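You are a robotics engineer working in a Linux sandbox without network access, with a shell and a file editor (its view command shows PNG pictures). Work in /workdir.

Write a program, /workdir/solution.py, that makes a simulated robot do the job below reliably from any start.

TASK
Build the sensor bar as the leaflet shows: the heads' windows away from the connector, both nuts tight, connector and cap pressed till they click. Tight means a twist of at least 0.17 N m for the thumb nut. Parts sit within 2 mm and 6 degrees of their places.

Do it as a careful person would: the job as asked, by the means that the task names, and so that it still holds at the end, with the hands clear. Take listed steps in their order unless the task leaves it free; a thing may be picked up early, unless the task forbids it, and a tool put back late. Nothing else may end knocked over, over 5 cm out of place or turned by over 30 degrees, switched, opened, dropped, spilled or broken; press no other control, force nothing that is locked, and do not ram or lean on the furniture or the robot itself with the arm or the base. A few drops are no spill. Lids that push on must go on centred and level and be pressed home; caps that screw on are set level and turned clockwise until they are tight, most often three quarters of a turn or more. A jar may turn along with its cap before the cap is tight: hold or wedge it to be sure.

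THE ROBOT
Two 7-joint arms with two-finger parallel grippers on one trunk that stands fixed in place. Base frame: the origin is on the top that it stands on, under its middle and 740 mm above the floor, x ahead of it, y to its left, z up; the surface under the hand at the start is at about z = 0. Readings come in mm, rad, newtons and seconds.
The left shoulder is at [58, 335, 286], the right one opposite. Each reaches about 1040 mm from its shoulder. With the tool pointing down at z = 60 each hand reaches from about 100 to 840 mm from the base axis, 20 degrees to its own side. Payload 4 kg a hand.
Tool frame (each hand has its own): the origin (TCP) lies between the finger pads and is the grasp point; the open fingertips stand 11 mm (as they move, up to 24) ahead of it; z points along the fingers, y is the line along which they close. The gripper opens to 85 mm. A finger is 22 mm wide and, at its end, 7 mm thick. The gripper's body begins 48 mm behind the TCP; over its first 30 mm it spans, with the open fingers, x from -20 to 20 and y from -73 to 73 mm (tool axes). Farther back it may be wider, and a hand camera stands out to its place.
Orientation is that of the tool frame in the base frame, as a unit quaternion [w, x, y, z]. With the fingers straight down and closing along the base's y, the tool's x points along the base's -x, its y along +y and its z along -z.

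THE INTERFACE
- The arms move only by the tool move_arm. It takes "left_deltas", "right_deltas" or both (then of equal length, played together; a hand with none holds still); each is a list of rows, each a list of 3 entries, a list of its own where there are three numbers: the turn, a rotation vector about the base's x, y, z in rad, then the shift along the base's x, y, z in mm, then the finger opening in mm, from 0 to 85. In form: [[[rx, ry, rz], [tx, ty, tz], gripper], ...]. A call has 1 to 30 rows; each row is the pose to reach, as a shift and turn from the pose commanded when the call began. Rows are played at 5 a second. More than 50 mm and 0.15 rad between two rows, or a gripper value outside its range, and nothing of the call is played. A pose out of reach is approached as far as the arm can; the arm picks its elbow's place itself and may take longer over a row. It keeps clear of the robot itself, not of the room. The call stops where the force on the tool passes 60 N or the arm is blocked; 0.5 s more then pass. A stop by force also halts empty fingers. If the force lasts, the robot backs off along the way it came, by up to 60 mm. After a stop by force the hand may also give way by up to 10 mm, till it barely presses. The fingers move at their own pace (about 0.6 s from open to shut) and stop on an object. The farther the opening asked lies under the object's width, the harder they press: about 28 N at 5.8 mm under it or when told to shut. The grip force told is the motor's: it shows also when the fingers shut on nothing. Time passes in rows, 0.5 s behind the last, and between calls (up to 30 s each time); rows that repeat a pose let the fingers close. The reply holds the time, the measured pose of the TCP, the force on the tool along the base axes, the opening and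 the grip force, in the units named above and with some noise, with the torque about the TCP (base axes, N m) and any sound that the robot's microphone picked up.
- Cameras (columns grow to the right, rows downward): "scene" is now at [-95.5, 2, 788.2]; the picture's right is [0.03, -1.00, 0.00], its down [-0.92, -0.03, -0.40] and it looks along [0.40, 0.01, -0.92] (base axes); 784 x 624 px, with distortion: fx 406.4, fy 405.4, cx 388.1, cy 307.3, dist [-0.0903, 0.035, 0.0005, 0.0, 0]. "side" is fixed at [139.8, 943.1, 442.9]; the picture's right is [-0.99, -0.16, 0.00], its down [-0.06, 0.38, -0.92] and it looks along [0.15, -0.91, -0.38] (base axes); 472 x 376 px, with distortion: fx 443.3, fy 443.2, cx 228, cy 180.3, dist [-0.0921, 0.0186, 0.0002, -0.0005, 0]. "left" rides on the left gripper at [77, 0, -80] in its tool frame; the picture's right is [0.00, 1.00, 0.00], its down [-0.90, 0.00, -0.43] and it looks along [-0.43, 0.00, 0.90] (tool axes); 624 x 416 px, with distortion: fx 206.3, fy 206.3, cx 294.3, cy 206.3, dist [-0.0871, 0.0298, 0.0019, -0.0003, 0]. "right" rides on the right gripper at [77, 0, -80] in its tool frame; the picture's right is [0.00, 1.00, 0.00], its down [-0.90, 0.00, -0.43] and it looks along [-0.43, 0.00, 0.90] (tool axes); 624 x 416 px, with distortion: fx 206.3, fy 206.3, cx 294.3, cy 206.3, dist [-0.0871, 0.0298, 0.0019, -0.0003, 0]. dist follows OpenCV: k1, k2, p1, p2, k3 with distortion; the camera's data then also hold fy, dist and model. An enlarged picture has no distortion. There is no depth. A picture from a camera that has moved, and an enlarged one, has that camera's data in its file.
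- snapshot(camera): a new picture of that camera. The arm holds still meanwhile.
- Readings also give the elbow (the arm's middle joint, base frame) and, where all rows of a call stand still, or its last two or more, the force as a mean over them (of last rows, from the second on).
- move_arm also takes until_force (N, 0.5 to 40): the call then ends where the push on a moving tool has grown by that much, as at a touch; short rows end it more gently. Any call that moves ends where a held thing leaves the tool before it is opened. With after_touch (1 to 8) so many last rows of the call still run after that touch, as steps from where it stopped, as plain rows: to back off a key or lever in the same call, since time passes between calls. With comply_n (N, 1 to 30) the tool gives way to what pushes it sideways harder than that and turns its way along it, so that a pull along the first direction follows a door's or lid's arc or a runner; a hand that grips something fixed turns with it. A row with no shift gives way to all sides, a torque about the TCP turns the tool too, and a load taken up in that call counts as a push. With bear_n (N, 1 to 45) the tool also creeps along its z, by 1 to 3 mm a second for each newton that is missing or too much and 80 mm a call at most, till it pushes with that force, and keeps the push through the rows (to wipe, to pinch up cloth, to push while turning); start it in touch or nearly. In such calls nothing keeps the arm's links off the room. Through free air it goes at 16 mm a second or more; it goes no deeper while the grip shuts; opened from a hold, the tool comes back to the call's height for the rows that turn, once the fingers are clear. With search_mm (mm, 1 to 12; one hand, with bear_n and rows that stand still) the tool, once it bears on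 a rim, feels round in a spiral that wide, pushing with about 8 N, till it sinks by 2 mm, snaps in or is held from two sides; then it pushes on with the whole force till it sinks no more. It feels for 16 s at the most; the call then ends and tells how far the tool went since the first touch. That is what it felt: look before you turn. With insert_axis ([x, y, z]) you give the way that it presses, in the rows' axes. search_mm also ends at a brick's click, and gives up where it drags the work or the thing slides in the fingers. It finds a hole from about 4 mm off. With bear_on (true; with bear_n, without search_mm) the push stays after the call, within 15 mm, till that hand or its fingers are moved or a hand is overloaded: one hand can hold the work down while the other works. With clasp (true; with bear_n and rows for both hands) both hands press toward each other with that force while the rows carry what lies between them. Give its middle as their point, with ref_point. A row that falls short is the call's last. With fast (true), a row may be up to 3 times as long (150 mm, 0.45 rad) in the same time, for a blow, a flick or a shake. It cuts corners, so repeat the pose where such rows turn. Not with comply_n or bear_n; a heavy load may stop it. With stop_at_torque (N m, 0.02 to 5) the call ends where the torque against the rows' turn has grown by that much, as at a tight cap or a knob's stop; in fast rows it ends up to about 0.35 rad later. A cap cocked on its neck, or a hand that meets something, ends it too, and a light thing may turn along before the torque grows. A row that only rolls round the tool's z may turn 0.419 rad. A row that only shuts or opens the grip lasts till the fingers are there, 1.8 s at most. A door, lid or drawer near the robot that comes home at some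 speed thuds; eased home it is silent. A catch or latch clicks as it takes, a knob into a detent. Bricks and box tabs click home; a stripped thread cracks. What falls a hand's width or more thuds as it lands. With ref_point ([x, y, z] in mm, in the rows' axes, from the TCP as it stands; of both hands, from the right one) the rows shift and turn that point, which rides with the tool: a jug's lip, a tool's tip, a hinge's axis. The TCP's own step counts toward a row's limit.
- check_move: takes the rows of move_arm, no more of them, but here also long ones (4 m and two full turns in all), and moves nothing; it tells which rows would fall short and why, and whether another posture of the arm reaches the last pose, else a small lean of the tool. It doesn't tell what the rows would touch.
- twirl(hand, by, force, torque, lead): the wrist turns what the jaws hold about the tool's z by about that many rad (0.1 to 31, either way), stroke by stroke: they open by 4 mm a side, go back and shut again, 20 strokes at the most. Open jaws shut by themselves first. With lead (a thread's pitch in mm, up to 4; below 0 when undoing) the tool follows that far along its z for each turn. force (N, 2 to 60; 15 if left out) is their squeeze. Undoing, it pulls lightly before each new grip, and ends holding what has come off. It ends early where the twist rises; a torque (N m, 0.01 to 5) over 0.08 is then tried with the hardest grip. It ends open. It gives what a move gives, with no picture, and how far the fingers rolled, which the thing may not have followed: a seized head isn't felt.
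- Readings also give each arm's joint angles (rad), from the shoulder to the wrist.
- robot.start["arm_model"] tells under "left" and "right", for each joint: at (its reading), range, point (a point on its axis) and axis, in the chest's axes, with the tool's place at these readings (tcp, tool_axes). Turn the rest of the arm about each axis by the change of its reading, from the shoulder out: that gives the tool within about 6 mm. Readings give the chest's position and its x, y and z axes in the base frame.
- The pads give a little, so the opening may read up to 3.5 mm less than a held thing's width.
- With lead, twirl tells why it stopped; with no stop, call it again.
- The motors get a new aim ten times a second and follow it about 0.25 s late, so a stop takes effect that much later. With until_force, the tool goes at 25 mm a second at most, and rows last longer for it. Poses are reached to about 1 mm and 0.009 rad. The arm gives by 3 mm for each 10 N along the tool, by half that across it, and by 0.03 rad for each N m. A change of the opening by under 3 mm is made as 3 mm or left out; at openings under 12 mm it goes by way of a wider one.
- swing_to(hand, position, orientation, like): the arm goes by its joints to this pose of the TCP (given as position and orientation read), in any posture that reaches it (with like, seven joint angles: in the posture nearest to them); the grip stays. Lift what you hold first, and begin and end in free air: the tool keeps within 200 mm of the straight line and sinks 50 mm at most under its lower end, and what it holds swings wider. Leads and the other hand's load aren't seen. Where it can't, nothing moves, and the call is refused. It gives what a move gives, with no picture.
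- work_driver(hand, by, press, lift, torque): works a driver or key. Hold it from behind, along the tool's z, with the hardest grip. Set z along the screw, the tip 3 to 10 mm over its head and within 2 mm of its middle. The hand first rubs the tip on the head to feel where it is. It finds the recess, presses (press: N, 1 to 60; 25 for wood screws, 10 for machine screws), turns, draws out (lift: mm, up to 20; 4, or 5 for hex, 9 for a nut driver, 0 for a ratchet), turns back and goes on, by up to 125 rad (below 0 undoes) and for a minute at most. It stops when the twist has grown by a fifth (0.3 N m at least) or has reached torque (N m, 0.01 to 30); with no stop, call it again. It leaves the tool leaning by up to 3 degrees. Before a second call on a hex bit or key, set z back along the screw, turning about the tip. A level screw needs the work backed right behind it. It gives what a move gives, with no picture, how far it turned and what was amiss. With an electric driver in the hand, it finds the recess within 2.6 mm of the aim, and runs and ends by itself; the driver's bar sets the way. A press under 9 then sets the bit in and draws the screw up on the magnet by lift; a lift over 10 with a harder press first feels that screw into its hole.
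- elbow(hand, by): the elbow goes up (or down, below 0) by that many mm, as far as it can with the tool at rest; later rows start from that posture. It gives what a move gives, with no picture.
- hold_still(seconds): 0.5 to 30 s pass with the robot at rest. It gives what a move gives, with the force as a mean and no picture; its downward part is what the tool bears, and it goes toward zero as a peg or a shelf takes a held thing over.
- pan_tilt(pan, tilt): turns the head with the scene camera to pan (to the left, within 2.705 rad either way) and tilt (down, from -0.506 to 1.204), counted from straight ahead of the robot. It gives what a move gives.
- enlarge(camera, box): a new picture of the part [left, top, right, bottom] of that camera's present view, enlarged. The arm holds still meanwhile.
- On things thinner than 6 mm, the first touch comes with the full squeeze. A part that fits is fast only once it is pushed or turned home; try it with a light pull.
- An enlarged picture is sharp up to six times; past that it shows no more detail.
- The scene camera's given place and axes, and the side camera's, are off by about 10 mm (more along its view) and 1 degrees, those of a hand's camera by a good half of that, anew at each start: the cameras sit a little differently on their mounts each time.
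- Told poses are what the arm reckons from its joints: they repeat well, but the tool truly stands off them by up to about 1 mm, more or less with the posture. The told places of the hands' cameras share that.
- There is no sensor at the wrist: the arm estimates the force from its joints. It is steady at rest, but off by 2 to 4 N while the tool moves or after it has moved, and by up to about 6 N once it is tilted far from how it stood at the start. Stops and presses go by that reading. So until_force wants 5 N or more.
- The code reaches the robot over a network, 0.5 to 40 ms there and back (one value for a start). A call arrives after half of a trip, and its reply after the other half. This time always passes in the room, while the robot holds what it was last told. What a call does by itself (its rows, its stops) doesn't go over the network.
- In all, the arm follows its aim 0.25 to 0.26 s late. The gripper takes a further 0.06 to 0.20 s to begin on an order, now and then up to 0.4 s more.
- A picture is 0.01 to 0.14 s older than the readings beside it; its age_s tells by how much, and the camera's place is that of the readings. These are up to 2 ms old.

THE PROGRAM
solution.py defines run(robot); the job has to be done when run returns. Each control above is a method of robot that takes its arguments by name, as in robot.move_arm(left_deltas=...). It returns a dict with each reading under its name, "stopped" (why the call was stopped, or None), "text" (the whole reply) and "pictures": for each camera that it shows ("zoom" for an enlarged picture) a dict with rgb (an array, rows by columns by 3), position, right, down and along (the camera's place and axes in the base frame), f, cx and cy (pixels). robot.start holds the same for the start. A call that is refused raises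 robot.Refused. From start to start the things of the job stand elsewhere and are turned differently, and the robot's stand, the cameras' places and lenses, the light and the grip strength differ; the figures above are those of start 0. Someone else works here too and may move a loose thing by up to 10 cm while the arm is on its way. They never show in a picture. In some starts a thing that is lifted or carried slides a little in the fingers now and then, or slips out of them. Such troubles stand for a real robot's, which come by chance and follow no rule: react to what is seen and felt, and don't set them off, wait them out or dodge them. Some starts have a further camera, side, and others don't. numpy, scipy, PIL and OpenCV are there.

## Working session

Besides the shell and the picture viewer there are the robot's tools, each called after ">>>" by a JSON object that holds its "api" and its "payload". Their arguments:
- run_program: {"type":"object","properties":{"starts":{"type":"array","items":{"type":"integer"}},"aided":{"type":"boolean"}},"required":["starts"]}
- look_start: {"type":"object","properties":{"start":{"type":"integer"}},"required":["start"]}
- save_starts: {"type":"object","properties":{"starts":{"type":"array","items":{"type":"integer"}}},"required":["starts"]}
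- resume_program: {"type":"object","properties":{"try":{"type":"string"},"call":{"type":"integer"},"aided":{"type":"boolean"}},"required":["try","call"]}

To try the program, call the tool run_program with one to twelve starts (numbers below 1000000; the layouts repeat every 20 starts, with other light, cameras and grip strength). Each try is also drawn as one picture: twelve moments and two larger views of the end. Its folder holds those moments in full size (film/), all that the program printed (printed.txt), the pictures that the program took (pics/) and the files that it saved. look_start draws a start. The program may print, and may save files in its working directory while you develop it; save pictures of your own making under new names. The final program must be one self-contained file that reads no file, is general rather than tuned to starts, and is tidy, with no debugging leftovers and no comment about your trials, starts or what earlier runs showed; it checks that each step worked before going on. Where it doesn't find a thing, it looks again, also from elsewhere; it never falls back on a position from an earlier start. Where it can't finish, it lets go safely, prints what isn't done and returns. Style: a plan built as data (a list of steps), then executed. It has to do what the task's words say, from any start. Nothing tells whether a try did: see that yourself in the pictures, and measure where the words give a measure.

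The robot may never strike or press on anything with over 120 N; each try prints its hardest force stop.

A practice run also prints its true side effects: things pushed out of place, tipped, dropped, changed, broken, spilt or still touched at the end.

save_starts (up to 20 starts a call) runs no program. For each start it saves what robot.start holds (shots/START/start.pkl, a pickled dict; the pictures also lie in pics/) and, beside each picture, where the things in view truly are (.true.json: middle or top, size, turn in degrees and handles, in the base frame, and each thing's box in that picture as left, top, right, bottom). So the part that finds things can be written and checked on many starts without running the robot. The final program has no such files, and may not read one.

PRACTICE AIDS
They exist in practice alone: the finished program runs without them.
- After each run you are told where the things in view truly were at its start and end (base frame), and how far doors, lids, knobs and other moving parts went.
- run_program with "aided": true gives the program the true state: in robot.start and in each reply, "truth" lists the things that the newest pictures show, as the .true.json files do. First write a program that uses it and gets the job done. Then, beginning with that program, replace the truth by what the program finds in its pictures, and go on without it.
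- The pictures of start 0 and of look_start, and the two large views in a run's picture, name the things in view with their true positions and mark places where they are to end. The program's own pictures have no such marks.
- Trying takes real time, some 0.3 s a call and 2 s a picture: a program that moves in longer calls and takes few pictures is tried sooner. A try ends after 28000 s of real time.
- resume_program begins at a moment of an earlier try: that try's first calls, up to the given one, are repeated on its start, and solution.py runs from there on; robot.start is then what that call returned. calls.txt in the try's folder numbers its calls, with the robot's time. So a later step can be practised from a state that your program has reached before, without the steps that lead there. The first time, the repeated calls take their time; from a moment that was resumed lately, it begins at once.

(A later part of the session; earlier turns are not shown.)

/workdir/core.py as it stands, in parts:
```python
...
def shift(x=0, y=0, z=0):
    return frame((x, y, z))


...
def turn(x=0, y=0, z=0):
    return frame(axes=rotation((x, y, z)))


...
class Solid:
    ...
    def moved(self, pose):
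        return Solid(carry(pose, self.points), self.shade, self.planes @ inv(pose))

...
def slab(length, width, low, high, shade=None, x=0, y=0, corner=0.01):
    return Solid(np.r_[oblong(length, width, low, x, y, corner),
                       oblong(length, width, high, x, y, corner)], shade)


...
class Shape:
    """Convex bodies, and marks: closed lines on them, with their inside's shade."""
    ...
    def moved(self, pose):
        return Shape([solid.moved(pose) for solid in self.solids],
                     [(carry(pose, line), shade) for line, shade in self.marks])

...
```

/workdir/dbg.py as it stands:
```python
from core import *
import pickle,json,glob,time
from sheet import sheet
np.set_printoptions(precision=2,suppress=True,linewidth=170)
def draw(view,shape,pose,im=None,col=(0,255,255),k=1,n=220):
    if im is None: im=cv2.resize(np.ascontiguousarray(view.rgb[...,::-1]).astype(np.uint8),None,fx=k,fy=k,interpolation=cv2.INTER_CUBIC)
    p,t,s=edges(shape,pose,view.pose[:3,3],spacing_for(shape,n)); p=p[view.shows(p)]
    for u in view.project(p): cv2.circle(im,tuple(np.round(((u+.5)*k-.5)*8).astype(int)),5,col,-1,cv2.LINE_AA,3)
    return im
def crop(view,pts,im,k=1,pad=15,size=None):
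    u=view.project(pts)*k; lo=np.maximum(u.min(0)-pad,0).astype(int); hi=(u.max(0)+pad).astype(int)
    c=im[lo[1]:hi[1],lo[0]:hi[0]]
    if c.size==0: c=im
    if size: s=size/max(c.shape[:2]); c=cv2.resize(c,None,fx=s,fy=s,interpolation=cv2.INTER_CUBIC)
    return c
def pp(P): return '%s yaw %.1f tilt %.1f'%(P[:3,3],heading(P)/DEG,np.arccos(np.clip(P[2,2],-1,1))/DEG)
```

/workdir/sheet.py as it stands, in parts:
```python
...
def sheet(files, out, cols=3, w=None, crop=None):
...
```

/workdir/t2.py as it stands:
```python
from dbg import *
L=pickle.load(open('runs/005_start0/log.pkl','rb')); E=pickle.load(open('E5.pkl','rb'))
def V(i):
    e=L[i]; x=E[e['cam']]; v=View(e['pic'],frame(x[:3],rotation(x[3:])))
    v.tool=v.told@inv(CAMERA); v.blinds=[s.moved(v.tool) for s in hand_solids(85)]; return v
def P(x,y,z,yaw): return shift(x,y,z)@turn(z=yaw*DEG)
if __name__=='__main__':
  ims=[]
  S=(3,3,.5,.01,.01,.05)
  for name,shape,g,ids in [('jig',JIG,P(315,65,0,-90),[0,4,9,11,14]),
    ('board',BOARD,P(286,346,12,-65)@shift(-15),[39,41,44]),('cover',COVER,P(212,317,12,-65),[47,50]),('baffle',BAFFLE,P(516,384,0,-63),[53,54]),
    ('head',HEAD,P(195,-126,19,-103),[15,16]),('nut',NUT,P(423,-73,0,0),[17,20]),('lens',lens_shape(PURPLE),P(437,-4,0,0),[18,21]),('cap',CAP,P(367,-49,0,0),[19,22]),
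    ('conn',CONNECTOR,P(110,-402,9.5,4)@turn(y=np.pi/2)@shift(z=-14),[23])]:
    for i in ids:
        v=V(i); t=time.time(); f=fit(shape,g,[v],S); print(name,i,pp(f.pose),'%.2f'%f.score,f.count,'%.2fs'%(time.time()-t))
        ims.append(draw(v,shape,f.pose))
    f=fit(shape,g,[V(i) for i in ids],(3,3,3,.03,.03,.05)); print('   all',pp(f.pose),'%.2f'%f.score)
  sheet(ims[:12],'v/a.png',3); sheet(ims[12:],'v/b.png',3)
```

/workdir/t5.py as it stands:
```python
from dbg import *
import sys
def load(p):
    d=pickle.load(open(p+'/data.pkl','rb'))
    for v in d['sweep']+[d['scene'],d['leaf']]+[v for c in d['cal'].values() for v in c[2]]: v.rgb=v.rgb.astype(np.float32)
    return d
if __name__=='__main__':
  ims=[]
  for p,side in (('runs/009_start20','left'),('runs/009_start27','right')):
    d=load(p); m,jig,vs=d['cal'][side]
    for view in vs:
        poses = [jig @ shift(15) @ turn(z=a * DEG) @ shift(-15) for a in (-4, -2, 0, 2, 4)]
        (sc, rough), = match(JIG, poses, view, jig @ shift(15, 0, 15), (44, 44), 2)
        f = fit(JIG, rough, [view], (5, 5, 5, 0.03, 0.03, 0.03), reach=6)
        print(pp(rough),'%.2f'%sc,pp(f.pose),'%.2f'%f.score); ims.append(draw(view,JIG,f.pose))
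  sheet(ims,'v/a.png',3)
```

>>> {"api": "run_program", "payload": {"starts": [50,51,52,53,54,55,56,57,58,59], "aided": true}}

```text
start 50: the program ran to its end; ended at 148 s after 55 calls; force stops 0; side effects: none; picture: runs/011_start50/film.png
truly, at the start (base frame, mm): circuit board middle [358.0, 359.0, 17.0], turned -63.0 degrees; light baffle middle [553.0, 392.0, 12.0], turned 94.0 degrees; cover plate middle [284.0, 327.0, 16.0], turned -63.0 degrees; sensor head middle [259.0, -187.0, 24.0], turned -89.0 degrees; red lens middle [319.0, -429.0, 8.0], turned 54.0 degrees; sensor head middle [260.0, -237.0, 24.0], turned -89.0 degrees; green lens middle [449.0, -328.0, 8.0], turned 150.0 degrees; sensor head middle [261.0, -287.0, 24.0], turned -89.0 degrees; yellow lens middle [446.0, -190.0, 8.0], turned -46.0 degrees; sensor head middle [262.0, -337.0, 24.0], turned -89.0 degrees; purple lens middle [431.0, -64.0, 8.0], turned 162.0 degrees; thumb nut middle [207.0, -41.0, 7.0], turned 89.0 degrees; thumb nut middle [203.0, -117.0, 7.0], turned 53.0 degrees; round connector middle [365.0, -73.0, 10.0], turned -94.0 degrees; connector cap middle [171.0, -184.0, 7.0], turned -93.0 degrees; leaflet middle [626.0, 52.0, 133.0], turned -84.0 degrees
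truly, at the end (base frame, mm): circuit board middle [358.0, 359.0, 17.0], turned -63.0 degrees; light baffle middle [553.0, 392.0, 12.0], turned 94.0 degrees; cover plate middle [284.0, 327.0, 16.0], turned -63.0 degrees; sensor head middle [259.0, -187.0, 24.0], turned -89.0 degrees; red lens middle [319.0, -429.0, 8.0], turned 54.0 degrees; sensor head middle [260.0, -237.0, 24.0], turned -89.0 degrees; green lens middle [449.0, -328.0, 8.0], turned 150.0 degrees; sensor head middle [261.0, -287.0, 24.0], turned -89.0 degrees; yellow lens middle [446.0, -190.0, 8.0], turned -46.0 degrees; sensor head middle [262.0, -337.0, 24.0], turned -89.0 degrees; purple lens middle [431.0, -64.0, 8.0], turned 162.0 degrees; thumb nut middle [207.0, -41.0, 7.0], turned 89.0 degrees; thumb nut middle [203.0, -117.0, 7.0], turned 53.0 degrees; round connector middle [365.0, -73.0, 10.0], turned -94.0 degrees; connector cap middle [171.0, -184.0, 7.0], turned -93.0 degrees; small parts rack middle [320.0, -261.0, 10.0], turned -89.0 degrees
jig [299.48  78.09  18.38] yaw -90.2 tilt 0.9 0.83 leaflet [514.97  57.45  28.7 ] yaw -86.5 tilt 2.1 0.80 9s
[0.87 0.97 0.93 0.96 0.82 0.96]left [-0.39  3.07  0.85] [ 0.06 -0.16 -0.09] [315.28  64.76   0.  ] yaw -90.2 tilt 0.0 0.18 32s
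[0.89 0.97 0.92 0.97 0.85 0.97]right [-1.34 -1.19 -0.7 ] [-0.16  0.36  0.09] [314.57  65.07   0.  ] yaw -90.1 tilt 0.0 0.17 68s
78s

start 51: the program ran to its end; ended at 155 s after 56 calls; force stops 0; side effects: none; picture: runs/011_start51/film.png
truly, at the start (base frame, mm): circuit board middle [222.0, 496.0, 17.0], turned -94.0 degrees; light baffle middle [380.0, 595.0, 12.0], turned -15.0 degrees; cover plate middle [143.0, 507.0, 16.0], turned -94.0 degrees; sensor head middle [239.0, 42.0, 24.0], turned -84.0 degrees; red lens middle [173.0, 102.0, 8.0], turned -103.0 degrees; sensor head middle [245.0, -8.0, 24.0], turned -84.0 degrees; green lens middle [183.0, -191.0, 8.0], turned -177.0 degrees; sensor head middle [250.0, -58.0, 24.0], turned -84.0 degrees; yellow lens middle [416.0, -199.0, 8.0], turned 2.0 degrees; sensor head middle [255.0, -107.0, 24.0], turned -84.0 degrees; purple lens middle [190.0, 203.0, 8.0], turned 28.0 degrees; thumb nut middle [260.0, 275.0, 7.0], turned -148.0 degrees; thumb nut middle [222.0, 142.0, 7.0], turned -36.0 degrees; round connector middle [392.0, 161.0, 10.0], turned -6.0 degrees; connector cap middle [277.0, -219.0, 7.0], turned 102.0 degrees; leaflet middle [568.0, 300.0, 133.0], turned -95.0 degrees
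truly, at the end (base frame, mm): circuit board middle [222.0, 496.0, 17.0], turned -94.0 degrees; light baffle middle [380.0, 595.0, 12.0], turned -15.0 degrees; cover plate middle [143.0, 507.0, 16.0], turned -94.0 degrees; sensor head middle [239.0, 42.0, 24.0], turned -84.0 degrees; red lens middle [173.0, 102.0, 8.0], turned -103.0 degrees; sensor head middle [245.0, -8.0, 24.0], turned -84.0 degrees; green lens middle [183.0, -191.0, 8.0], turned -177.0 degrees; sensor head middle [250.0, -58.0, 24.0], turned -84.0 degrees; yellow lens middle [416.0, -199.0, 8.0], turned 2.0 degrees; sensor head middle [255.0, -107.0, 24.0], turned -84.0 degrees; purple lens middle [190.0, 203.0, 8.0], turned 28.0 degrees; thumb nut middle [260.0, 275.0, 7.0], turned -148.0 degrees; thumb nut middle [222.0, 142.0, 7.0], turned -36.0 degrees; round connector middle [392.0, 161.0, 10.0], turned -6.0 degrees; connector cap middle [277.0, -219.0, 7.0], turned 102.0 degrees; small parts rack middle [307.0, -27.0, 10.0], turned -84.0 degrees
jig [321.71 257.69  -5.34] yaw -91.1 tilt 0.4 0.85 leaflet [476.   298.43   7.28] yaw -97.3 tilt 2.6 0.99 13s
[0.92 0.98 0.9  0.97 0.92 0.98]left [ 0.3   5.81 -4.61] [ 0.75 -0.03 -0.62] [314.99 265.23   0.  ] yaw -90.0 tilt 0.0 0.20 40s
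[0.93 0.99 0.92 0.97 0.93 0.99]right [-0.47  0.65 -4.49] [-0.25  0.49  0.09] [314.84 265.94   0.  ] yaw -90.0 tilt 0.0 0.15 79s
87s

start 52: the program ran to its end; ended at 152 s after 56 calls; force stops 0; side effects: none; picture: runs/011_start52/film.png
truly, at the start (base frame, mm): circuit board middle [285.0, 425.0, 17.0], turned -75.0 degrees; light baffle middle [463.0, 507.0, 12.0], turned 131.0 degrees; cover plate middle [206.0, 409.0, 16.0], turned -75.0 degrees; sensor head middle [257.0, -50.0, 24.0], turned -93.0 degrees; red lens middle [192.0, 57.0, 8.0], turned -62.0 degrees; sensor head middle [254.0, -100.0, 24.0], turned -93.0 degrees; green lens middle [195.0, -258.0, 8.0], turned -4.0 degrees; sensor head middle [252.0, -150.0, 24.0], turned -93.0 degrees; yellow lens middle [158.0, -39.0, 8.0], turned 129.0 degrees; sensor head middle [249.0, -200.0, 24.0], turned -93.0 degrees; purple lens middle [370.0, 157.0, 8.0], turned 42.0 degrees; thumb nut middle [432.0, -324.0, 7.0], turned -142.0 degrees; thumb nut middle [257.0, 102.0, 7.0], turned 153.0 degrees; round connector middle [578.0, -139.0, 10.0], turned -31.0 degrees; connector cap middle [456.0, -99.0, 7.0], turned 172.0 degrees; leaflet middle [613.0, 165.0, 133.0], turned -90.0 degrees
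truly, at the end (base frame, mm): circuit board middle [285.0, 425.0, 17.0], turned -75.0 degrees; light baffle middle [463.0, 507.0, 12.0], turned 131.0 degrees; cover plate middle [206.0, 409.0, 16.0], turned -75.0 degrees; sensor head middle [257.0, -50.0, 24.0], turned -93.0 degrees; red lens middle [192.0, 57.0, 8.0], turned -62.0 degrees; sensor head middle [254.0, -100.0, 24.0], turned -93.0 degrees; green lens middle [195.0, -258.0, 8.0], turned -4.0 degrees; sensor head middle [252.0, -150.0, 24.0], turned -93.0 degrees; yellow lens middle [158.0, -39.0, 8.0], turned 129.0 degrees; sensor head middle [249.0, -200.0, 24.0], turned -93.0 degrees; purple lens middle [370.0, 157.0, 8.0], turned 42.0 degrees; thumb nut middle [432.0, -324.0, 7.0], turned -142.0 degrees; thumb nut middle [257.0, 102.0, 7.0], turned 153.0 degrees; round connector middle [578.0, -139.0, 10.0], turned -31.0 degrees; connector cap middle [456.0, -99.0, 7.0], turned 172.0 degrees; small parts rack middle [313.0, -129.0, 10.0], turned -93.0 degrees
jig [315.59 164.21 -11.78] yaw -89.8 tilt 0.6 0.86 leaflet [513.72 165.55   0.37] yaw -91.9 tilt 2.7 0.87 13s
[0.85 0.97 0.91 0.95 0.83 0.96]left [ 9.14 -4.72 -3.35] [0.5  0.09 0.47] [314.96 165.59   0.  ] yaw -89.9 tilt 0.0 0.19 38s
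[0.9  0.98 0.91 0.97 0.86 0.97]right [0.16 1.76 3.07] [-0.51  0.28  0.76] [315.07 164.78   0.  ] yaw -89.9 tilt 0.0 0.12 73s
82s

start 53: the program ran to its end; ended at 156 s after 59 calls; force stops 0; side effects: none; picture: runs/011_start53/film.png
truly, at the start (base frame, mm): circuit board middle [259.0, 274.0, 17.0], turned -58.0 degrees; light baffle middle [462.0, 255.0, 12.0], turned 85.0 degrees; cover plate middle [189.0, 236.0, 16.0], turned -58.0 degrees; sensor head middle [303.0, -277.0, 24.0], turned -103.0 degrees; red lens middle [483.0, -421.0, 8.0], turned 78.0 degrees; sensor head middle [292.0, -326.0, 24.0], turned -103.0 degrees; green lens middle [168.0, -248.0, 8.0], turned 83.0 degrees; sensor head middle [281.0, -375.0, 24.0], turned -103.0 degrees; yellow lens middle [353.0, -518.0, 8.0], turned -76.0 degrees; sensor head middle [270.0, -424.0, 24.0], turned -103.0 degrees; purple lens middle [191.0, -487.0, 8.0], turned -70.0 degrees; thumb nut middle [420.0, 32.0, 7.0], turned 39.0 degrees; thumb nut middle [448.0, -188.0, 7.0], turned -116.0 degrees; round connector middle [489.0, -541.0, 10.0], turned -179.0 degrees; connector cap middle [271.0, -531.0, 7.0], turned 40.0 degrees; bar base middle [315.0, -50.0, 34.0], turned -90.0 degrees
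truly, at the end (base frame, mm): circuit board middle [259.0, 274.0, 17.0], turned -58.0 degrees; light baffle middle [462.0, 255.0, 12.0], turned 85.0 degrees; cover plate middle [189.0, 236.0, 16.0], turned -58.0 degrees; sensor head middle [303.0, -277.0, 24.0], turned -103.0 degrees; red lens middle [483.0, -421.0, 8.0], turned 78.0 degrees; sensor head middle [292.0, -326.0, 24.0], turned -103.0 degrees; green lens middle [168.0, -248.0, 8.0], turned 83.0 degrees; sensor head middle [281.0, -375.0, 24.0], turned -103.0 degrees; yellow lens middle [353.0, -518.0, 8.0], turned -76.0 degrees; sensor head middle [270.0, -424.0, 24.0], turned -103.0 degrees; purple lens middle [191.0, -487.0, 8.0], turned -70.0 degrees; thumb nut middle [420.0, 32.0, 7.0], turned 39.0 degrees; thumb nut middle [448.0, -188.0, 7.0], turned -116.0 degrees; round connector middle [489.0, -541.0, 10.0], turned -179.0 degrees; connector cap middle [271.0, -531.0, 7.0], turned 40.0 degrees; small parts rack middle [345.0, -364.0, 10.0], turned -103.0 degrees
jig [312.16 -55.9   -8.95] yaw -89.0 tilt 0.4 0.88 leaflet [ 513.89 -112.29    1.63] yaw -90.9 tilt 1.7 0.82 12s
[0.86 0.97 0.89 0.94 0.85 0.96]left [-0.21 -2.14  0.6 ] [0.12 0.06 0.61] [315.71 -34.01   0.  ] yaw -90.0 tilt 0.0 0.21 38s
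[0.85 0.96 0.87 0.94 0.78 0.95]right [-7.49  0.16  3.64] [-0.79  0.08  0.05] [315.49 -34.76   0.  ] yaw -90.1 tilt 0.0 0.10 72s
81s

start 54: the program ran to its end; ended at 153 s after 59 calls; force stops 0; side effects: none; picture: runs/011_start54/film.png
truly, at the start (base frame, mm): circuit board middle [209.0, 182.0, 17.0], turned -81.0 degrees; light baffle middle [390.0, 253.0, 12.0], turned 56.0 degrees; cover plate middle [130.0, 173.0, 16.0], turned -81.0 degrees; sensor head middle [269.0, -257.0, 24.0], turned -90.0 degrees; red lens middle [207.0, -220.0, 8.0], turned 178.0 degrees; sensor head middle [270.0, -307.0, 24.0], turned -90.0 degrees; green lens middle [417.0, 35.0, 8.0], turned 39.0 degrees; sensor head middle [270.0, -357.0, 24.0], turned -90.0 degrees; yellow lens middle [176.0, -486.0, 8.0], turned 169.0 degrees; sensor head middle [270.0, -407.0, 24.0], turned -90.0 degrees; purple lens middle [448.0, -445.0, 8.0], turned -167.0 degrees; thumb nut middle [195.0, -22.0, 7.0], turned -109.0 degrees; thumb nut middle [403.0, -99.0, 7.0], turned -9.0 degrees; round connector middle [466.0, -345.0, 10.0], turned -67.0 degrees; connector cap middle [433.0, -486.0, 7.0], turned 172.0 degrees; leaflet middle [629.0, -79.0, 133.0], turned -81.0 degrees
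truly, at the end (base frame, mm): circuit board middle [209.0, 182.0, 17.0], turned -81.0 degrees; light baffle middle [390.0, 253.0, 12.0], turned 56.0 degrees; cover plate middle [130.0, 173.0, 16.0], turned -81.0 degrees; sensor head middle [269.0, -257.0, 24.0], turned -90.0 degrees; red lens middle [207.0, -220.0, 8.0], turned 178.0 degrees; sensor head middle [270.0, -307.0, 24.0], turned -90.0 degrees; green lens middle [417.0, 35.0, 8.0], turned 39.0 degrees; sensor head middle [270.0, -357.0, 24.0], turned -90.0 degrees; yellow lens middle [176.0, -486.0, 8.0], turned 169.0 degrees; sensor head middle [270.0, -407.0, 24.0], turned -90.0 degrees; purple lens middle [448.0, -445.0, 8.0], turned -167.0 degrees; thumb nut middle [195.0, -22.0, 7.0], turned -109.0 degrees; thumb nut middle [403.0, -99.0, 7.0], turned -9.0 degrees; round connector middle [466.0, -345.0, 10.0], turned -67.0 degrees; connector cap middle [433.0, -486.0, 7.0], turned 172.0 degrees; small parts rack middle [330.0, -332.0, 10.0], turned -90.0 degrees
jig [318.8  -32.84   0.33] yaw -89.3 tilt 0.7 0.89 leaflet [535.44 -91.01  13.74] yaw -78.8 tilt 2.4 0.92 13s
[0.83 0.96 0.86 0.95 0.81 0.95]left [-2.22 -0.34  6.87] [-0.96  0.35 -0.01] [315.92 -34.03   0.  ] yaw -89.9 tilt 0.0 0.11 40s
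[0.83 0.95 0.86 0.93 0.8  0.96]right [ 4.42  3.02 -0.97] [-0.16 -0.15  0.6 ] [315.39 -34.54   0.  ] yaw -90.1 tilt 0.0 0.15 75s
84s

start 55: the program ran to its end; ended at 153 s after 56 calls; force stops 0; side effects: none; picture: runs/011_start55/film.png
truly, at the start (base frame, mm): circuit board middle [252.0, 395.0, 17.0], turned -102.0 degrees; light baffle middle [474.0, 485.0, 12.0], turned -174.0 degrees; cover plate middle [175.0, 417.0, 16.0], turned -102.0 degrees; sensor head middle [215.0, -102.0, 24.0], turned -83.0 degrees; red lens middle [160.0, -24.0, 8.0], turned -161.0 degrees; sensor head middle [220.0, -152.0, 24.0], turned -83.0 degrees; green lens middle [369.0, 34.0, 8.0], turned 80.0 degrees; sensor head middle [226.0, -201.0, 24.0], turned -83.0 degrees; yellow lens middle [452.0, -275.0, 8.0], turned -112.0 degrees; sensor head middle [232.0, -251.0, 24.0], turned -83.0 degrees; purple lens middle [228.0, 117.0, 8.0], turned 123.0 degrees; thumb nut middle [372.0, -330.0, 7.0], turned 124.0 degrees; thumb nut middle [252.0, 24.0, 7.0], turned -22.0 degrees; round connector middle [265.0, -353.0, 10.0], turned 124.0 degrees; connector cap middle [441.0, -42.0, 7.0], turned 175.0 degrees; leaflet middle [630.0, 153.0, 133.0], turned -96.0 degrees
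truly, at the end (base frame, mm): circuit board middle [252.0, 395.0, 17.0], turned -102.0 degrees; light baffle middle [474.0, 485.0, 12.0], turned -174.0 degrees; cover plate middle [175.0, 417.0, 16.0], turned -102.0 degrees; sensor head middle [215.0, -102.0, 24.0], turned -83.0 degrees; red lens middle [160.0, -24.0, 8.0], turned -161.0 degrees; sensor head middle [220.0, -152.0, 24.0], turned -83.0 degrees; green lens middle [369.0, 34.0, 8.0], turned 80.0 degrees; sensor head middle [226.0, -201.0, 24.0], turned -83.0 degrees; yellow lens middle [452.0, -275.0, 8.0], turned -112.0 degrees; sensor head middle [232.0, -251.0, 24.0], turned -83.0 degrees; purple lens middle [228.0, 117.0, 8.0], turned 123.0 degrees; thumb nut middle [372.0, -330.0, 7.0], turned 124.0 degrees; thumb nut middle [252.0, 24.0, 7.0], turned -22.0 degrees; round connector middle [265.0, -353.0, 10.0], turned 124.0 degrees; connector cap middle [441.0, -42.0, 7.0], turned 175.0 degrees; small parts rack middle [283.0, -169.0, 10.0], turned -83.0 degrees
jig [291.24 158.52  -3.12] yaw -90.2 tilt 0.6 0.83 leaflet [506.15 155.25   8.96] yaw -98.2 tilt 2.9 0.89 12s
[0.85 0.95 0.85 0.93 0.82 0.94]left [  0.06   2.52 -16.51] [ 0.11 -0.04 -0.81] [313.72 166.63   0.  ] yaw -89.8 tilt 0.0 0.21 35s
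[0.89 0.98 0.89 0.97 0.85 0.97]right [2.66 1.01 5.33] [-0.62  0.08 -0.28] [314.56 165.09   0.  ] yaw -90.0 tilt 0.0 0.12 69s
78s

start 56: the program ran to its end; ended at 151 s after 57 calls; force stops 0; side effects: none; picture: runs/011_start56/film.png
truly, at the start (base frame, mm): circuit board middle [203.0, 98.0, 17.0], turned -120.0 degrees; light baffle middle [485.0, 222.0, 12.0], turned -101.0 degrees; cover plate middle [137.0, 143.0, 16.0], turned -120.0 degrees; sensor head middle [270.0, -400.0, 24.0], turned -92.0 degrees; red lens middle [238.0, -228.0, 8.0], turned -143.0 degrees; sensor head middle [268.0, -450.0, 24.0], turned -92.0 degrees; green lens middle [387.0, -85.0, 8.0], turned -33.0 degrees; sensor head middle [266.0, -500.0, 24.0], turned -92.0 degrees; yellow lens middle [205.0, -588.0, 8.0], turned -133.0 degrees; sensor head middle [265.0, -550.0, 24.0], turned -92.0 degrees; purple lens middle [164.0, -466.0, 8.0], turned 117.0 degrees; thumb nut middle [457.0, -537.0, 7.0], turned 10.0 degrees; thumb nut middle [262.0, -158.0, 7.0], turned 29.0 degrees; round connector middle [469.0, -373.0, 10.0], turned 2.0 degrees; connector cap middle [161.0, -542.0, 7.0], turned 92.0 degrees; leaflet middle [551.0, -120.0, 133.0], turned -102.0 degrees
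truly, at the end (base frame, mm): circuit board middle [203.0, 98.0, 17.0], turned -120.0 degrees; light baffle middle [485.0, 222.0, 12.0], turned -101.0 degrees; cover plate middle [137.0, 143.0, 16.0], turned -120.0 degrees; sensor head middle [270.0, -400.0, 24.0], turned -92.0 degrees; red lens middle [238.0, -228.0, 8.0], turned -143.0 degrees; sensor head middle [268.0, -450.0, 24.0], turned -92.0 degrees; green lens middle [387.0, -85.0, 8.0], turned -33.0 degrees; sensor head middle [266.0, -500.0, 24.0], turned -92.0 degrees; yellow lens middle [205.0, -588.0, 8.0], turned -133.0 degrees; sensor head middle [265.0, -550.0, 24.0], turned -92.0 degrees; purple lens middle [164.0, -466.0, 8.0], turned 117.0 degrees; thumb nut middle [457.0, -537.0, 7.0], turned 10.0 degrees; thumb nut middle [262.0, -158.0, 7.0], turned 29.0 degrees; round connector middle [469.0, -373.0, 10.0], turned 2.0 degrees; connector cap middle [161.0, -542.0, 7.0], turned 92.0 degrees; small parts rack middle [327.0, -477.0, 10.0], turned -92.0 degrees
jig [ 313.81 -147.17   13.95] yaw -89.8 tilt 0.4 0.88 leaflet [ 455.72 -114.74   22.9 ] yaw -99.8 tilt 2.6 0.82 12s
[0.91 0.98 0.91 0.96 0.87 0.97]left [ 0.7   0.88 -1.85] [-0.21 -0.31  0.49] [ 315.11 -134.32    0.  ] yaw -90.0 tilt 0.0 0.14 40s
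[0.89 0.97 0.89 0.96 0.85 0.96]right [ -4.86   0.85 -10.39] [ 0.36  0.28 -0.07] [ 315.45 -134.73    0.  ] yaw -90.0 tilt 0.0 0.12 78s
85s

start 57: the program ran to its end; ended at 151 s after 56 calls; force stops 0; side effects: none; picture: runs/011_start57/film.png
truly, at the start (base frame, mm): circuit board middle [279.0, 330.0, 17.0], turned -92.0 degrees; light baffle middle [534.0, 328.0, 12.0], turned -90.0 degrees; cover plate middle [200.0, 337.0, 16.0], turned -92.0 degrees; sensor head middle [268.0, -180.0, 24.0], turned -99.0 degrees; red lens middle [451.0, -362.0, 8.0], turned -35.0 degrees; sensor head middle [260.0, -229.0, 24.0], turned -99.0 degrees; green lens middle [380.0, 83.0, 8.0], turned -177.0 degrees; sensor head middle [252.0, -278.0, 24.0], turned -99.0 degrees; yellow lens middle [174.0, -380.0, 8.0], turned -84.0 degrees; sensor head middle [244.0, -328.0, 24.0], turned -99.0 degrees; purple lens middle [479.0, -303.0, 8.0], turned -130.0 degrees; thumb nut middle [395.0, 136.0, 7.0], turned 117.0 degrees; thumb nut middle [306.0, -425.0, 7.0], turned 47.0 degrees; round connector middle [220.0, -89.0, 10.0], turned -92.0 degrees; connector cap middle [390.0, -82.0, 7.0], turned 1.0 degrees; leaflet middle [597.0, -1.0, 133.0], turned -96.0 degrees
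truly, at the end (base frame, mm): circuit board middle [279.0, 330.0, 17.0], turned -92.0 degrees; light baffle middle [534.0, 328.0, 12.0], turned -90.0 degrees; cover plate middle [200.0, 337.0, 16.0], turned -92.0 degrees; sensor head middle [268.0, -180.0, 24.0], turned -99.0 degrees; red lens middle [451.0, -362.0, 8.0], turned -35.0 degrees; sensor head middle [260.0, -229.0, 24.0], turned -99.0 degrees; green lens middle [380.0, 83.0, 8.0], turned -177.0 degrees; sensor head middle [252.0, -278.0, 24.0], turned -99.0 degrees; yellow lens middle [174.0, -380.0, 8.0], turned -84.0 degrees; sensor head middle [244.0, -328.0, 24.0], turned -99.0 degrees; purple lens middle [479.0, -303.0, 8.0], turned -130.0 degrees; thumb nut middle [395.0, 136.0, 7.0], turned 117.0 degrees; thumb nut middle [306.0, -425.0, 7.0], turned 47.0 degrees; round connector middle [220.0, -89.0, 10.0], turned -92.0 degrees; connector cap middle [390.0, -82.0, 7.0], turned 1.0 degrees; small parts rack middle [316.0, -263.0, 10.0], turned -99.0 degrees
jig [314.5   57.56  -7.48] yaw -89.5 tilt 0.6 0.88 leaflet [496.71   3.15   7.88] yaw -96.8 tilt 3.1 0.99 12s
[0.84 0.95 0.88 0.93 0.78 0.94]left [-3.1   6.21 -3.7 ] [-0.16 -0.01  0.36] [314.93  65.37   0.  ] yaw -90.0 tilt 0.0 0.17 36s
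[0.86 0.96 0.89 0.96 0.82 0.96]right [4.5  1.21 3.6 ] [-0.2   0.76 -0.55] [315.66  65.27   0.  ] yaw -90.0 tilt 0.0 0.16 69s
78s

start 58: the program ran to its end; ended at 152 s after 58 calls; force stops 0; side effects: none; picture: runs/011_start58/film.png
truly, at the start (base frame, mm): circuit board middle [247.0, 262.0, 17.0], turned -108.0 degrees; light baffle middle [577.0, 267.0, 12.0], turned 54.0 degrees; cover plate middle [173.0, 292.0, 16.0], turned -108.0 degrees; sensor head middle [278.0, -221.0, 24.0], turned -93.0 degrees; red lens middle [459.0, -274.0, 8.0], turned -4.0 degrees; sensor head middle [276.0, -271.0, 24.0], turned -93.0 degrees; green lens middle [175.0, 61.0, 8.0], turned 71.0 degrees; sensor head middle [274.0, -321.0, 24.0], turned -93.0 degrees; yellow lens middle [460.0, -401.0, 8.0], turned 53.0 degrees; sensor head middle [272.0, -371.0, 24.0], turned -93.0 degrees; purple lens middle [408.0, -52.0, 8.0], turned -122.0 degrees; thumb nut middle [279.0, -485.0, 7.0], turned -124.0 degrees; thumb nut middle [241.0, -90.0, 7.0], turned 168.0 degrees; round connector middle [89.0, -95.0, 10.0], turned 9.0 degrees; connector cap middle [482.0, -350.0, 7.0], turned -21.0 degrees; leaflet middle [586.0, -61.0, 133.0], turned -91.0 degrees
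truly, at the end (base frame, mm): circuit board middle [247.0, 262.0, 17.0], turned -108.0 degrees; light baffle middle [577.0, 267.0, 12.0], turned 54.0 degrees; cover plate middle [173.0, 292.0, 16.0], turned -108.0 degrees; sensor head middle [278.0, -221.0, 24.0], turned -93.0 degrees; red lens middle [459.0, -274.0, 8.0], turned -4.0 degrees; sensor head middle [276.0, -271.0, 24.0], turned -93.0 degrees; green lens middle [175.0, 61.0, 8.0], turned 71.0 degrees; sensor head middle [274.0, -321.0, 24.0], turned -93.0 degrees; yellow lens middle [460.0, -401.0, 8.0], turned 53.0 degrees; sensor head middle [272.0, -371.0, 24.0], turned -93.0 degrees; purple lens middle [408.0, -52.0, 8.0], turned -122.0 degrees; thumb nut middle [279.0, -485.0, 7.0], turned -124.0 degrees; thumb nut middle [241.0, -90.0, 7.0], turned 168.0 degrees; round connector middle [89.0, -95.0, 10.0], turned 9.0 degrees; connector cap middle [482.0, -350.0, 7.0], turned -21.0 degrees; small parts rack middle [335.0, -298.0, 10.0], turned -93.0 degrees
jig [318.88  28.81   0.19] yaw -90.5 tilt 0.5 0.91 leaflet [491.15 -47.57  10.6 ] yaw -89.8 tilt 3.3 0.89 13s
[0.87 0.96 0.88 0.96 0.83 0.95]left [1.58 0.96 7.22] [-0.22  0.63  0.25] [314.15  15.14   0.  ] yaw -90.0 tilt 0.0 0.21 39s
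[0.89 0.98 0.87 0.97 0.86 0.98]right [ 2.14 -5.73  2.13] [ 0.16 -0.2  -0.37] [314.73  14.26   0.  ] yaw -90.0 tilt 0.0 0.23 74s
84s

start 59: the program ran to its end; ended at 155 s after 58 calls; force stops 0; side effects: none; picture: runs/011_start59/film.png
truly, at the start (base frame, mm): circuit board middle [341.0, 328.0, 17.0], turned -77.0 degrees; light baffle middle [483.0, 440.0, 12.0], turned 69.0 degrees; cover plate middle [262.0, 316.0, 16.0], turned -77.0 degrees; sensor head middle [203.0, -174.0, 24.0], turned -103.0 degrees; red lens middle [224.0, -427.0, 8.0], turned 134.0 degrees; sensor head middle [192.0, -223.0, 24.0], turned -103.0 degrees; green lens middle [261.0, 5.0, 8.0], turned -144.0 degrees; sensor head middle [181.0, -272.0, 24.0], turned -103.0 degrees; yellow lens middle [467.0, -195.0, 8.0], turned -117.0 degrees; sensor head middle [170.0, -321.0, 24.0], turned -103.0 degrees; purple lens middle [218.0, 44.0, 8.0], turned 105.0 degrees; thumb nut middle [461.0, -147.0, 7.0], turned -121.0 degrees; thumb nut middle [265.0, -427.0, 7.0], turned -96.0 degrees; round connector middle [341.0, -457.0, 10.0], turned -76.0 degrees; connector cap middle [229.0, -87.0, 7.0], turned 84.0 degrees; leaflet middle [622.0, 6.0, 133.0], turned -85.0 degrees
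truly, at the end (base frame, mm): circuit board middle [341.0, 328.0, 17.0], turned -77.0 degrees; light baffle middle [483.0, 440.0, 12.0], turned 69.0 degrees; cover plate middle [262.0, 316.0, 16.0], turned -77.0 degrees; sensor head middle [203.0, -174.0, 24.0], turned -103.0 degrees; red lens middle [224.0, -427.0, 8.0], turned 134.0 degrees; sensor head middle [192.0, -223.0, 24.0], turned -103.0 degrees; green lens middle [261.0, 5.0, 8.0], turned -144.0 degrees; sensor head middle [181.0, -272.0, 24.0], turned -103.0 degrees; yellow lens middle [467.0, -195.0, 8.0], turned -117.0 degrees; sensor head middle [170.0, -321.0, 24.0], turned -103.0 degrees; purple lens middle [218.0, 44.0, 8.0], turned 105.0 degrees; thumb nut middle [461.0, -147.0, 7.0], turned -121.0 degrees; thumb nut middle [265.0, -427.0, 7.0], turned -96.0 degrees; round connector middle [341.0, -457.0, 10.0], turned -76.0 degrees; connector cap middle [229.0, -87.0, 7.0], turned 84.0 degrees; small parts rack middle [245.0, -261.0, 10.0], turned -103.0 degrees
jig [300.68  56.9    6.63] yaw -89.9 tilt 0.7 0.87 leaflet [511.88 -12.94  17.29] yaw -82.7 tilt 2.3 0.82 12s
[0.94 0.98 0.91 0.95 0.85 0.97]left [-3.   -2.27 -8.38] [-0.33  0.3  -0.07] [314.06  65.01   0.  ] yaw -90.1 tilt 0.0 0.18 40s
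[0.94 0.97 0.91 0.97 0.88 0.97]right [4.84 3.32 3.79] [-0.54  0.54 -0.4 ] [315.05  66.17   0.  ] yaw -90.0 tilt 0.0 0.21 76s
85s
```

```bash
cd /workdir && cat > data.py <<'EOF'
from t5 import *
RUNS={s:glob.glob(f'/workdir/runs/01[01]_start{s+40}')[0] for s in range(20)}
def truths(s):
    T={}
    for f in glob.glob(f'/workdir/shots/{s%20}/pics/*.true.json'):
        for t in json.load(open(f))['things']: T[(t['name'],tuple(t['centre']))]=t
    return list(T.values())
def bgr(v): return np.ascontiguousarray(v.rgb[...,::-1]).astype(np.uint8)
EOF
python3 -c "
from data import *
ims=[]
for s in range(20):
    d=load(RUNS[s]); ims.append(bgr(d['leaf']))
sheet(ims,'v/a.png',5,300)
"
```

```text
(no output)
```

View /workdir/v/a.png

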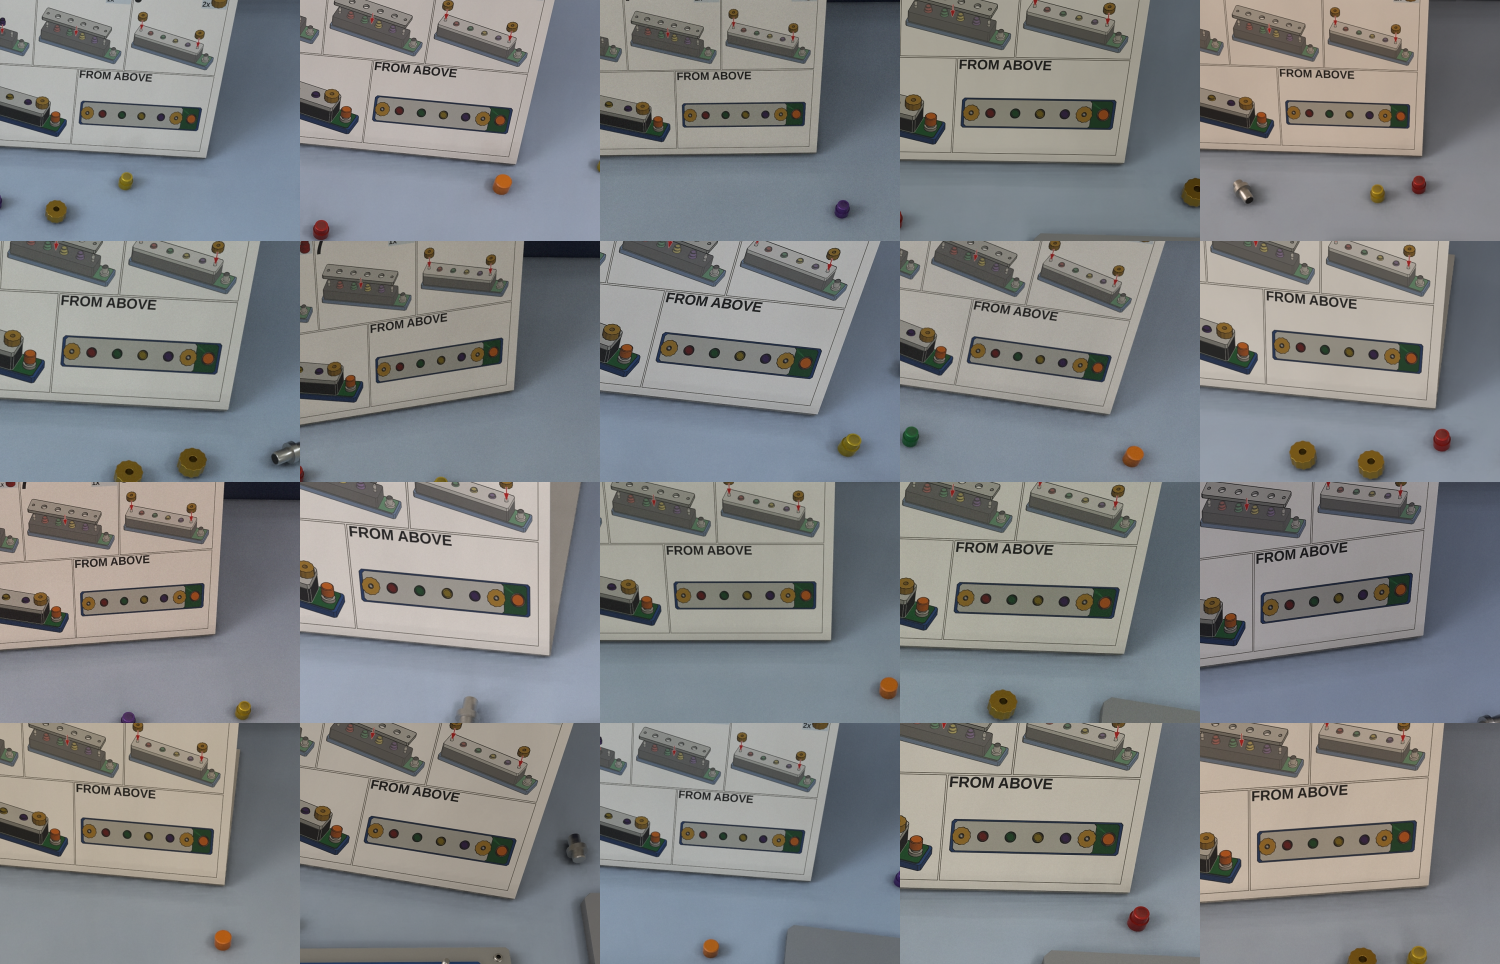

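```bash
cd /workdir && cat > t7.py <<'EOF'
from data import *
from t3 import tune,P,V
seen=set()
for s in range(20):
    for t in truths(s):
        if t['name'] not in seen: seen.add(t['name']); print(t)
D={s:load(RUNS[s]) for s in (0,1,3,5,10,12,16,17)}
def sets(name,f,near=200):
    out=[]
    for s,d in D.items():
        for t in truths(s):
            if t['name']==name:
                c=np.array(t['centre']); v=min(d['sweep'],key=lambda v:norm(np.array(v.cell)-c[:2]))
                out.append((f(t),[v]))
    return out
def leaf(w,h,a,z): return Shape([slab(w,h,-2,0,LIGHT,y=h/2).moved(shift(z=z)@turn(x=a*DEG))])
S=[]
for s,d in D.items():
    t=[t for t in truths(s) if t['name']=='leaflet']
    if not t: continue
    t=t[0]; g=P(*t['centre'][:2],0,t['yaw'])@shift(y=-95); vs=[v for v in d['sweep'] if v.cell[0]>300 and abs(v.cell[1]-t['centre'][1])<330]
    f=fit(leaf(420,297,63,0),g,vs,(20,20,5,.05,.05,.1),reach=25); print(s,pp(inv(g)@f.pose),f.score); S.append((f.pose,vs))
ims=[draw(v,leaf(420,297,63,0),g) for g,vs in S[:3] for v in vs[:2]]
for s in (0,1,3):
    d=D[s]; hs=[t for t in truths(s) if t['name']=='sensor head']; c=np.mean([t['centre'] for t in hs],0); g=P(c[0],c[1],0,hs[0]['yaw'])@shift(y=60)
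    v=min(d['sweep'],key=lambda v:norm(np.array(v.cell)-g[:2,3])); f=fit(TRAY,g,[v],(5,5,.5,.003,.003,.05),5); print(pp(inv(g)@f.pose),f.score); ims.append(draw(v,TRAY,f.pose))
sheet(ims,'v/a.png',3)
EOF
python3 t7.py 2>&1 | grep -v "^{'l'"
```

```text
{'name': 'circuit board', 'centre': [286.0, 346.0, 17.0], 'size': [214.0, 40.0, 10.0], 'yaw': -65.0, 'tilt': 0, 'foot_top_z': [12.0, 22.0], 'box': [306, -13, 467, 70]}
{'name': 'light baffle', 'centre': [516.0, 384.0, 12.0], 'size': [184.0, 40.0, 24.0], 'yaw': -63.0, 'tilt': 0, 'foot_top_z': [0.0, 24.0], 'box': [332, 143, 445, 213]}
{'name': 'cover plate', 'centre': [212.0, 317.0, 16.0], 'size': [184.0, 40.0, 8.0], 'yaw': -65.0, 'tilt': 0, 'foot_top_z': [12.0, 20.0], 'box': [305, -11, 315, -7]}
{'name': 'sensor head', 'centre': [195.0, -126.0, 24.0], 'size': [21.0, 13.0, 10.0], 'yaw': -103.0, 'tilt': 0, 'foot_top_z': [19.0, 29.0]}
{'name': 'red lens', 'centre': [459.0, -377.0, 8.0], 'size': [16.0, 16.0, 16.0], 'yaw': -130.0, 'tilt': 0, 'foot_top_z': [0.0, 16.0]}
{'name': 'green lens', 'centre': [176.0, -27.0, 8.0], 'size': [16.0, 16.0, 16.0], 'yaw': 98.0, 'tilt': 0, 'foot_top_z': [0.0, 16.0]}
{'name': 'yellow lens', 'centre': [466.0, -155.0, 8.0], 'size': [16.0, 16.0, 16.0], 'yaw': 59.0, 'tilt': 0, 'foot_top_z': [0.0, 16.0], 'box': [66, 149, 84, 159]}
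{'name': 'purple lens', 'centre': [437.0, -4.0, 8.0], 'size': [16.0, 16.0, 16.0], 'yaw': -10.0, 'tilt': 0, 'foot_top_z': [0.0, 16.0], 'box': [146, 129, 161, 140]}
{'name': 'thumb nut', 'centre': [209.0, 19.0, 7.0], 'size': [24.0, 24.0, 14.0], 'yaw': -9.0, 'tilt': 0, 'foot_top_z': [0.0, 14.0]}
{'name': 'round connector', 'centre': [110.0, -402.0, 10.0], 'size': [19.0, 19.0, 28.0], 'yaw': 4.0, 'tilt': 90, 'foot_top_z': [0.0, 19.0]}
{'name': 'connector cap', 'centre': [367.0, -49.0, 7.0], 'size': [17.0, 17.0, 14.0], 'yaw': 179.0, 'tilt': 0, 'foot_top_z': [0.0, 14.0], 'box': [104, 80, 123, 94]}
{'name': 'leaflet', 'centre': [611.0, -48.0, 133.0], 'size': [420.0, 193.0, 265.0], 'yaw': -94.0, 'tilt': 0, 'foot_top_z': [0.0, 265.0], 'box': [-111, 171, 264, 469]}
{'name': 'bar base', 'centre': [315.0, 50.0, 34.0], 'size': [222.0, 44.0, 51.0], 'yaw': -90.0, 'tilt': 0, 'foot_top_z': [9.0, 60.0], 'box': [273, 103, 437, 140]}
{'name': 'plate rest', 'centre': [203.0, 65.0, 6.0], 'size': [132.0, 140.0, 12.0], 'yaw': -64.0, 'tilt': 0, 'foot_top_z': [0.0, 12.0], 'box': [304, -11, 435, 109]}
{'name': 'small parts rack', 'centre': [222.0, -122.0, 10.0], 'size': [220.0, 170.0, 19.0], 'yaw': -66.0, 'tilt': 0, 'foot_top_z': [0.0, 19.0], 'box': [-113, -62, 40, 54]}
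0 [ 0.62 -1.91  9.84] yaw 0.3 tilt 4.5 0.9335721005096359
1 [-0.47 -1.04  5.58] yaw -0.1 tilt 2.9 0.986710389941914
5 [-0.04 -1.91  6.1 ] yaw -0.1 tilt 1.5 0.9809229628037196
10 [-0.49 -1.64  7.09] yaw -0.4 tilt 3.8 0.9851401673711732
12 [ 1.38 -0.95  5.88] yaw 0.6 tilt 2.3 0.9804978564106628
16 [ 0.03 -1.27  6.34] yaw 0.2 tilt 3.2 0.9789516454228931
17 [-1.15 -1.8  11.44] yaw -0.2 tilt 3.9 0.9782348070460215
[-0.01  2.21 -0.98] yaw -0.2 tilt 0.2 0.5110449064379036
[-1.02 -0.92  0.75] yaw -0.3 tilt 0.0 0.5891792581008629
[ 1.1  -0.42  0.26] yaw 0.0 tilt 0.0 0.8637972137317835
```

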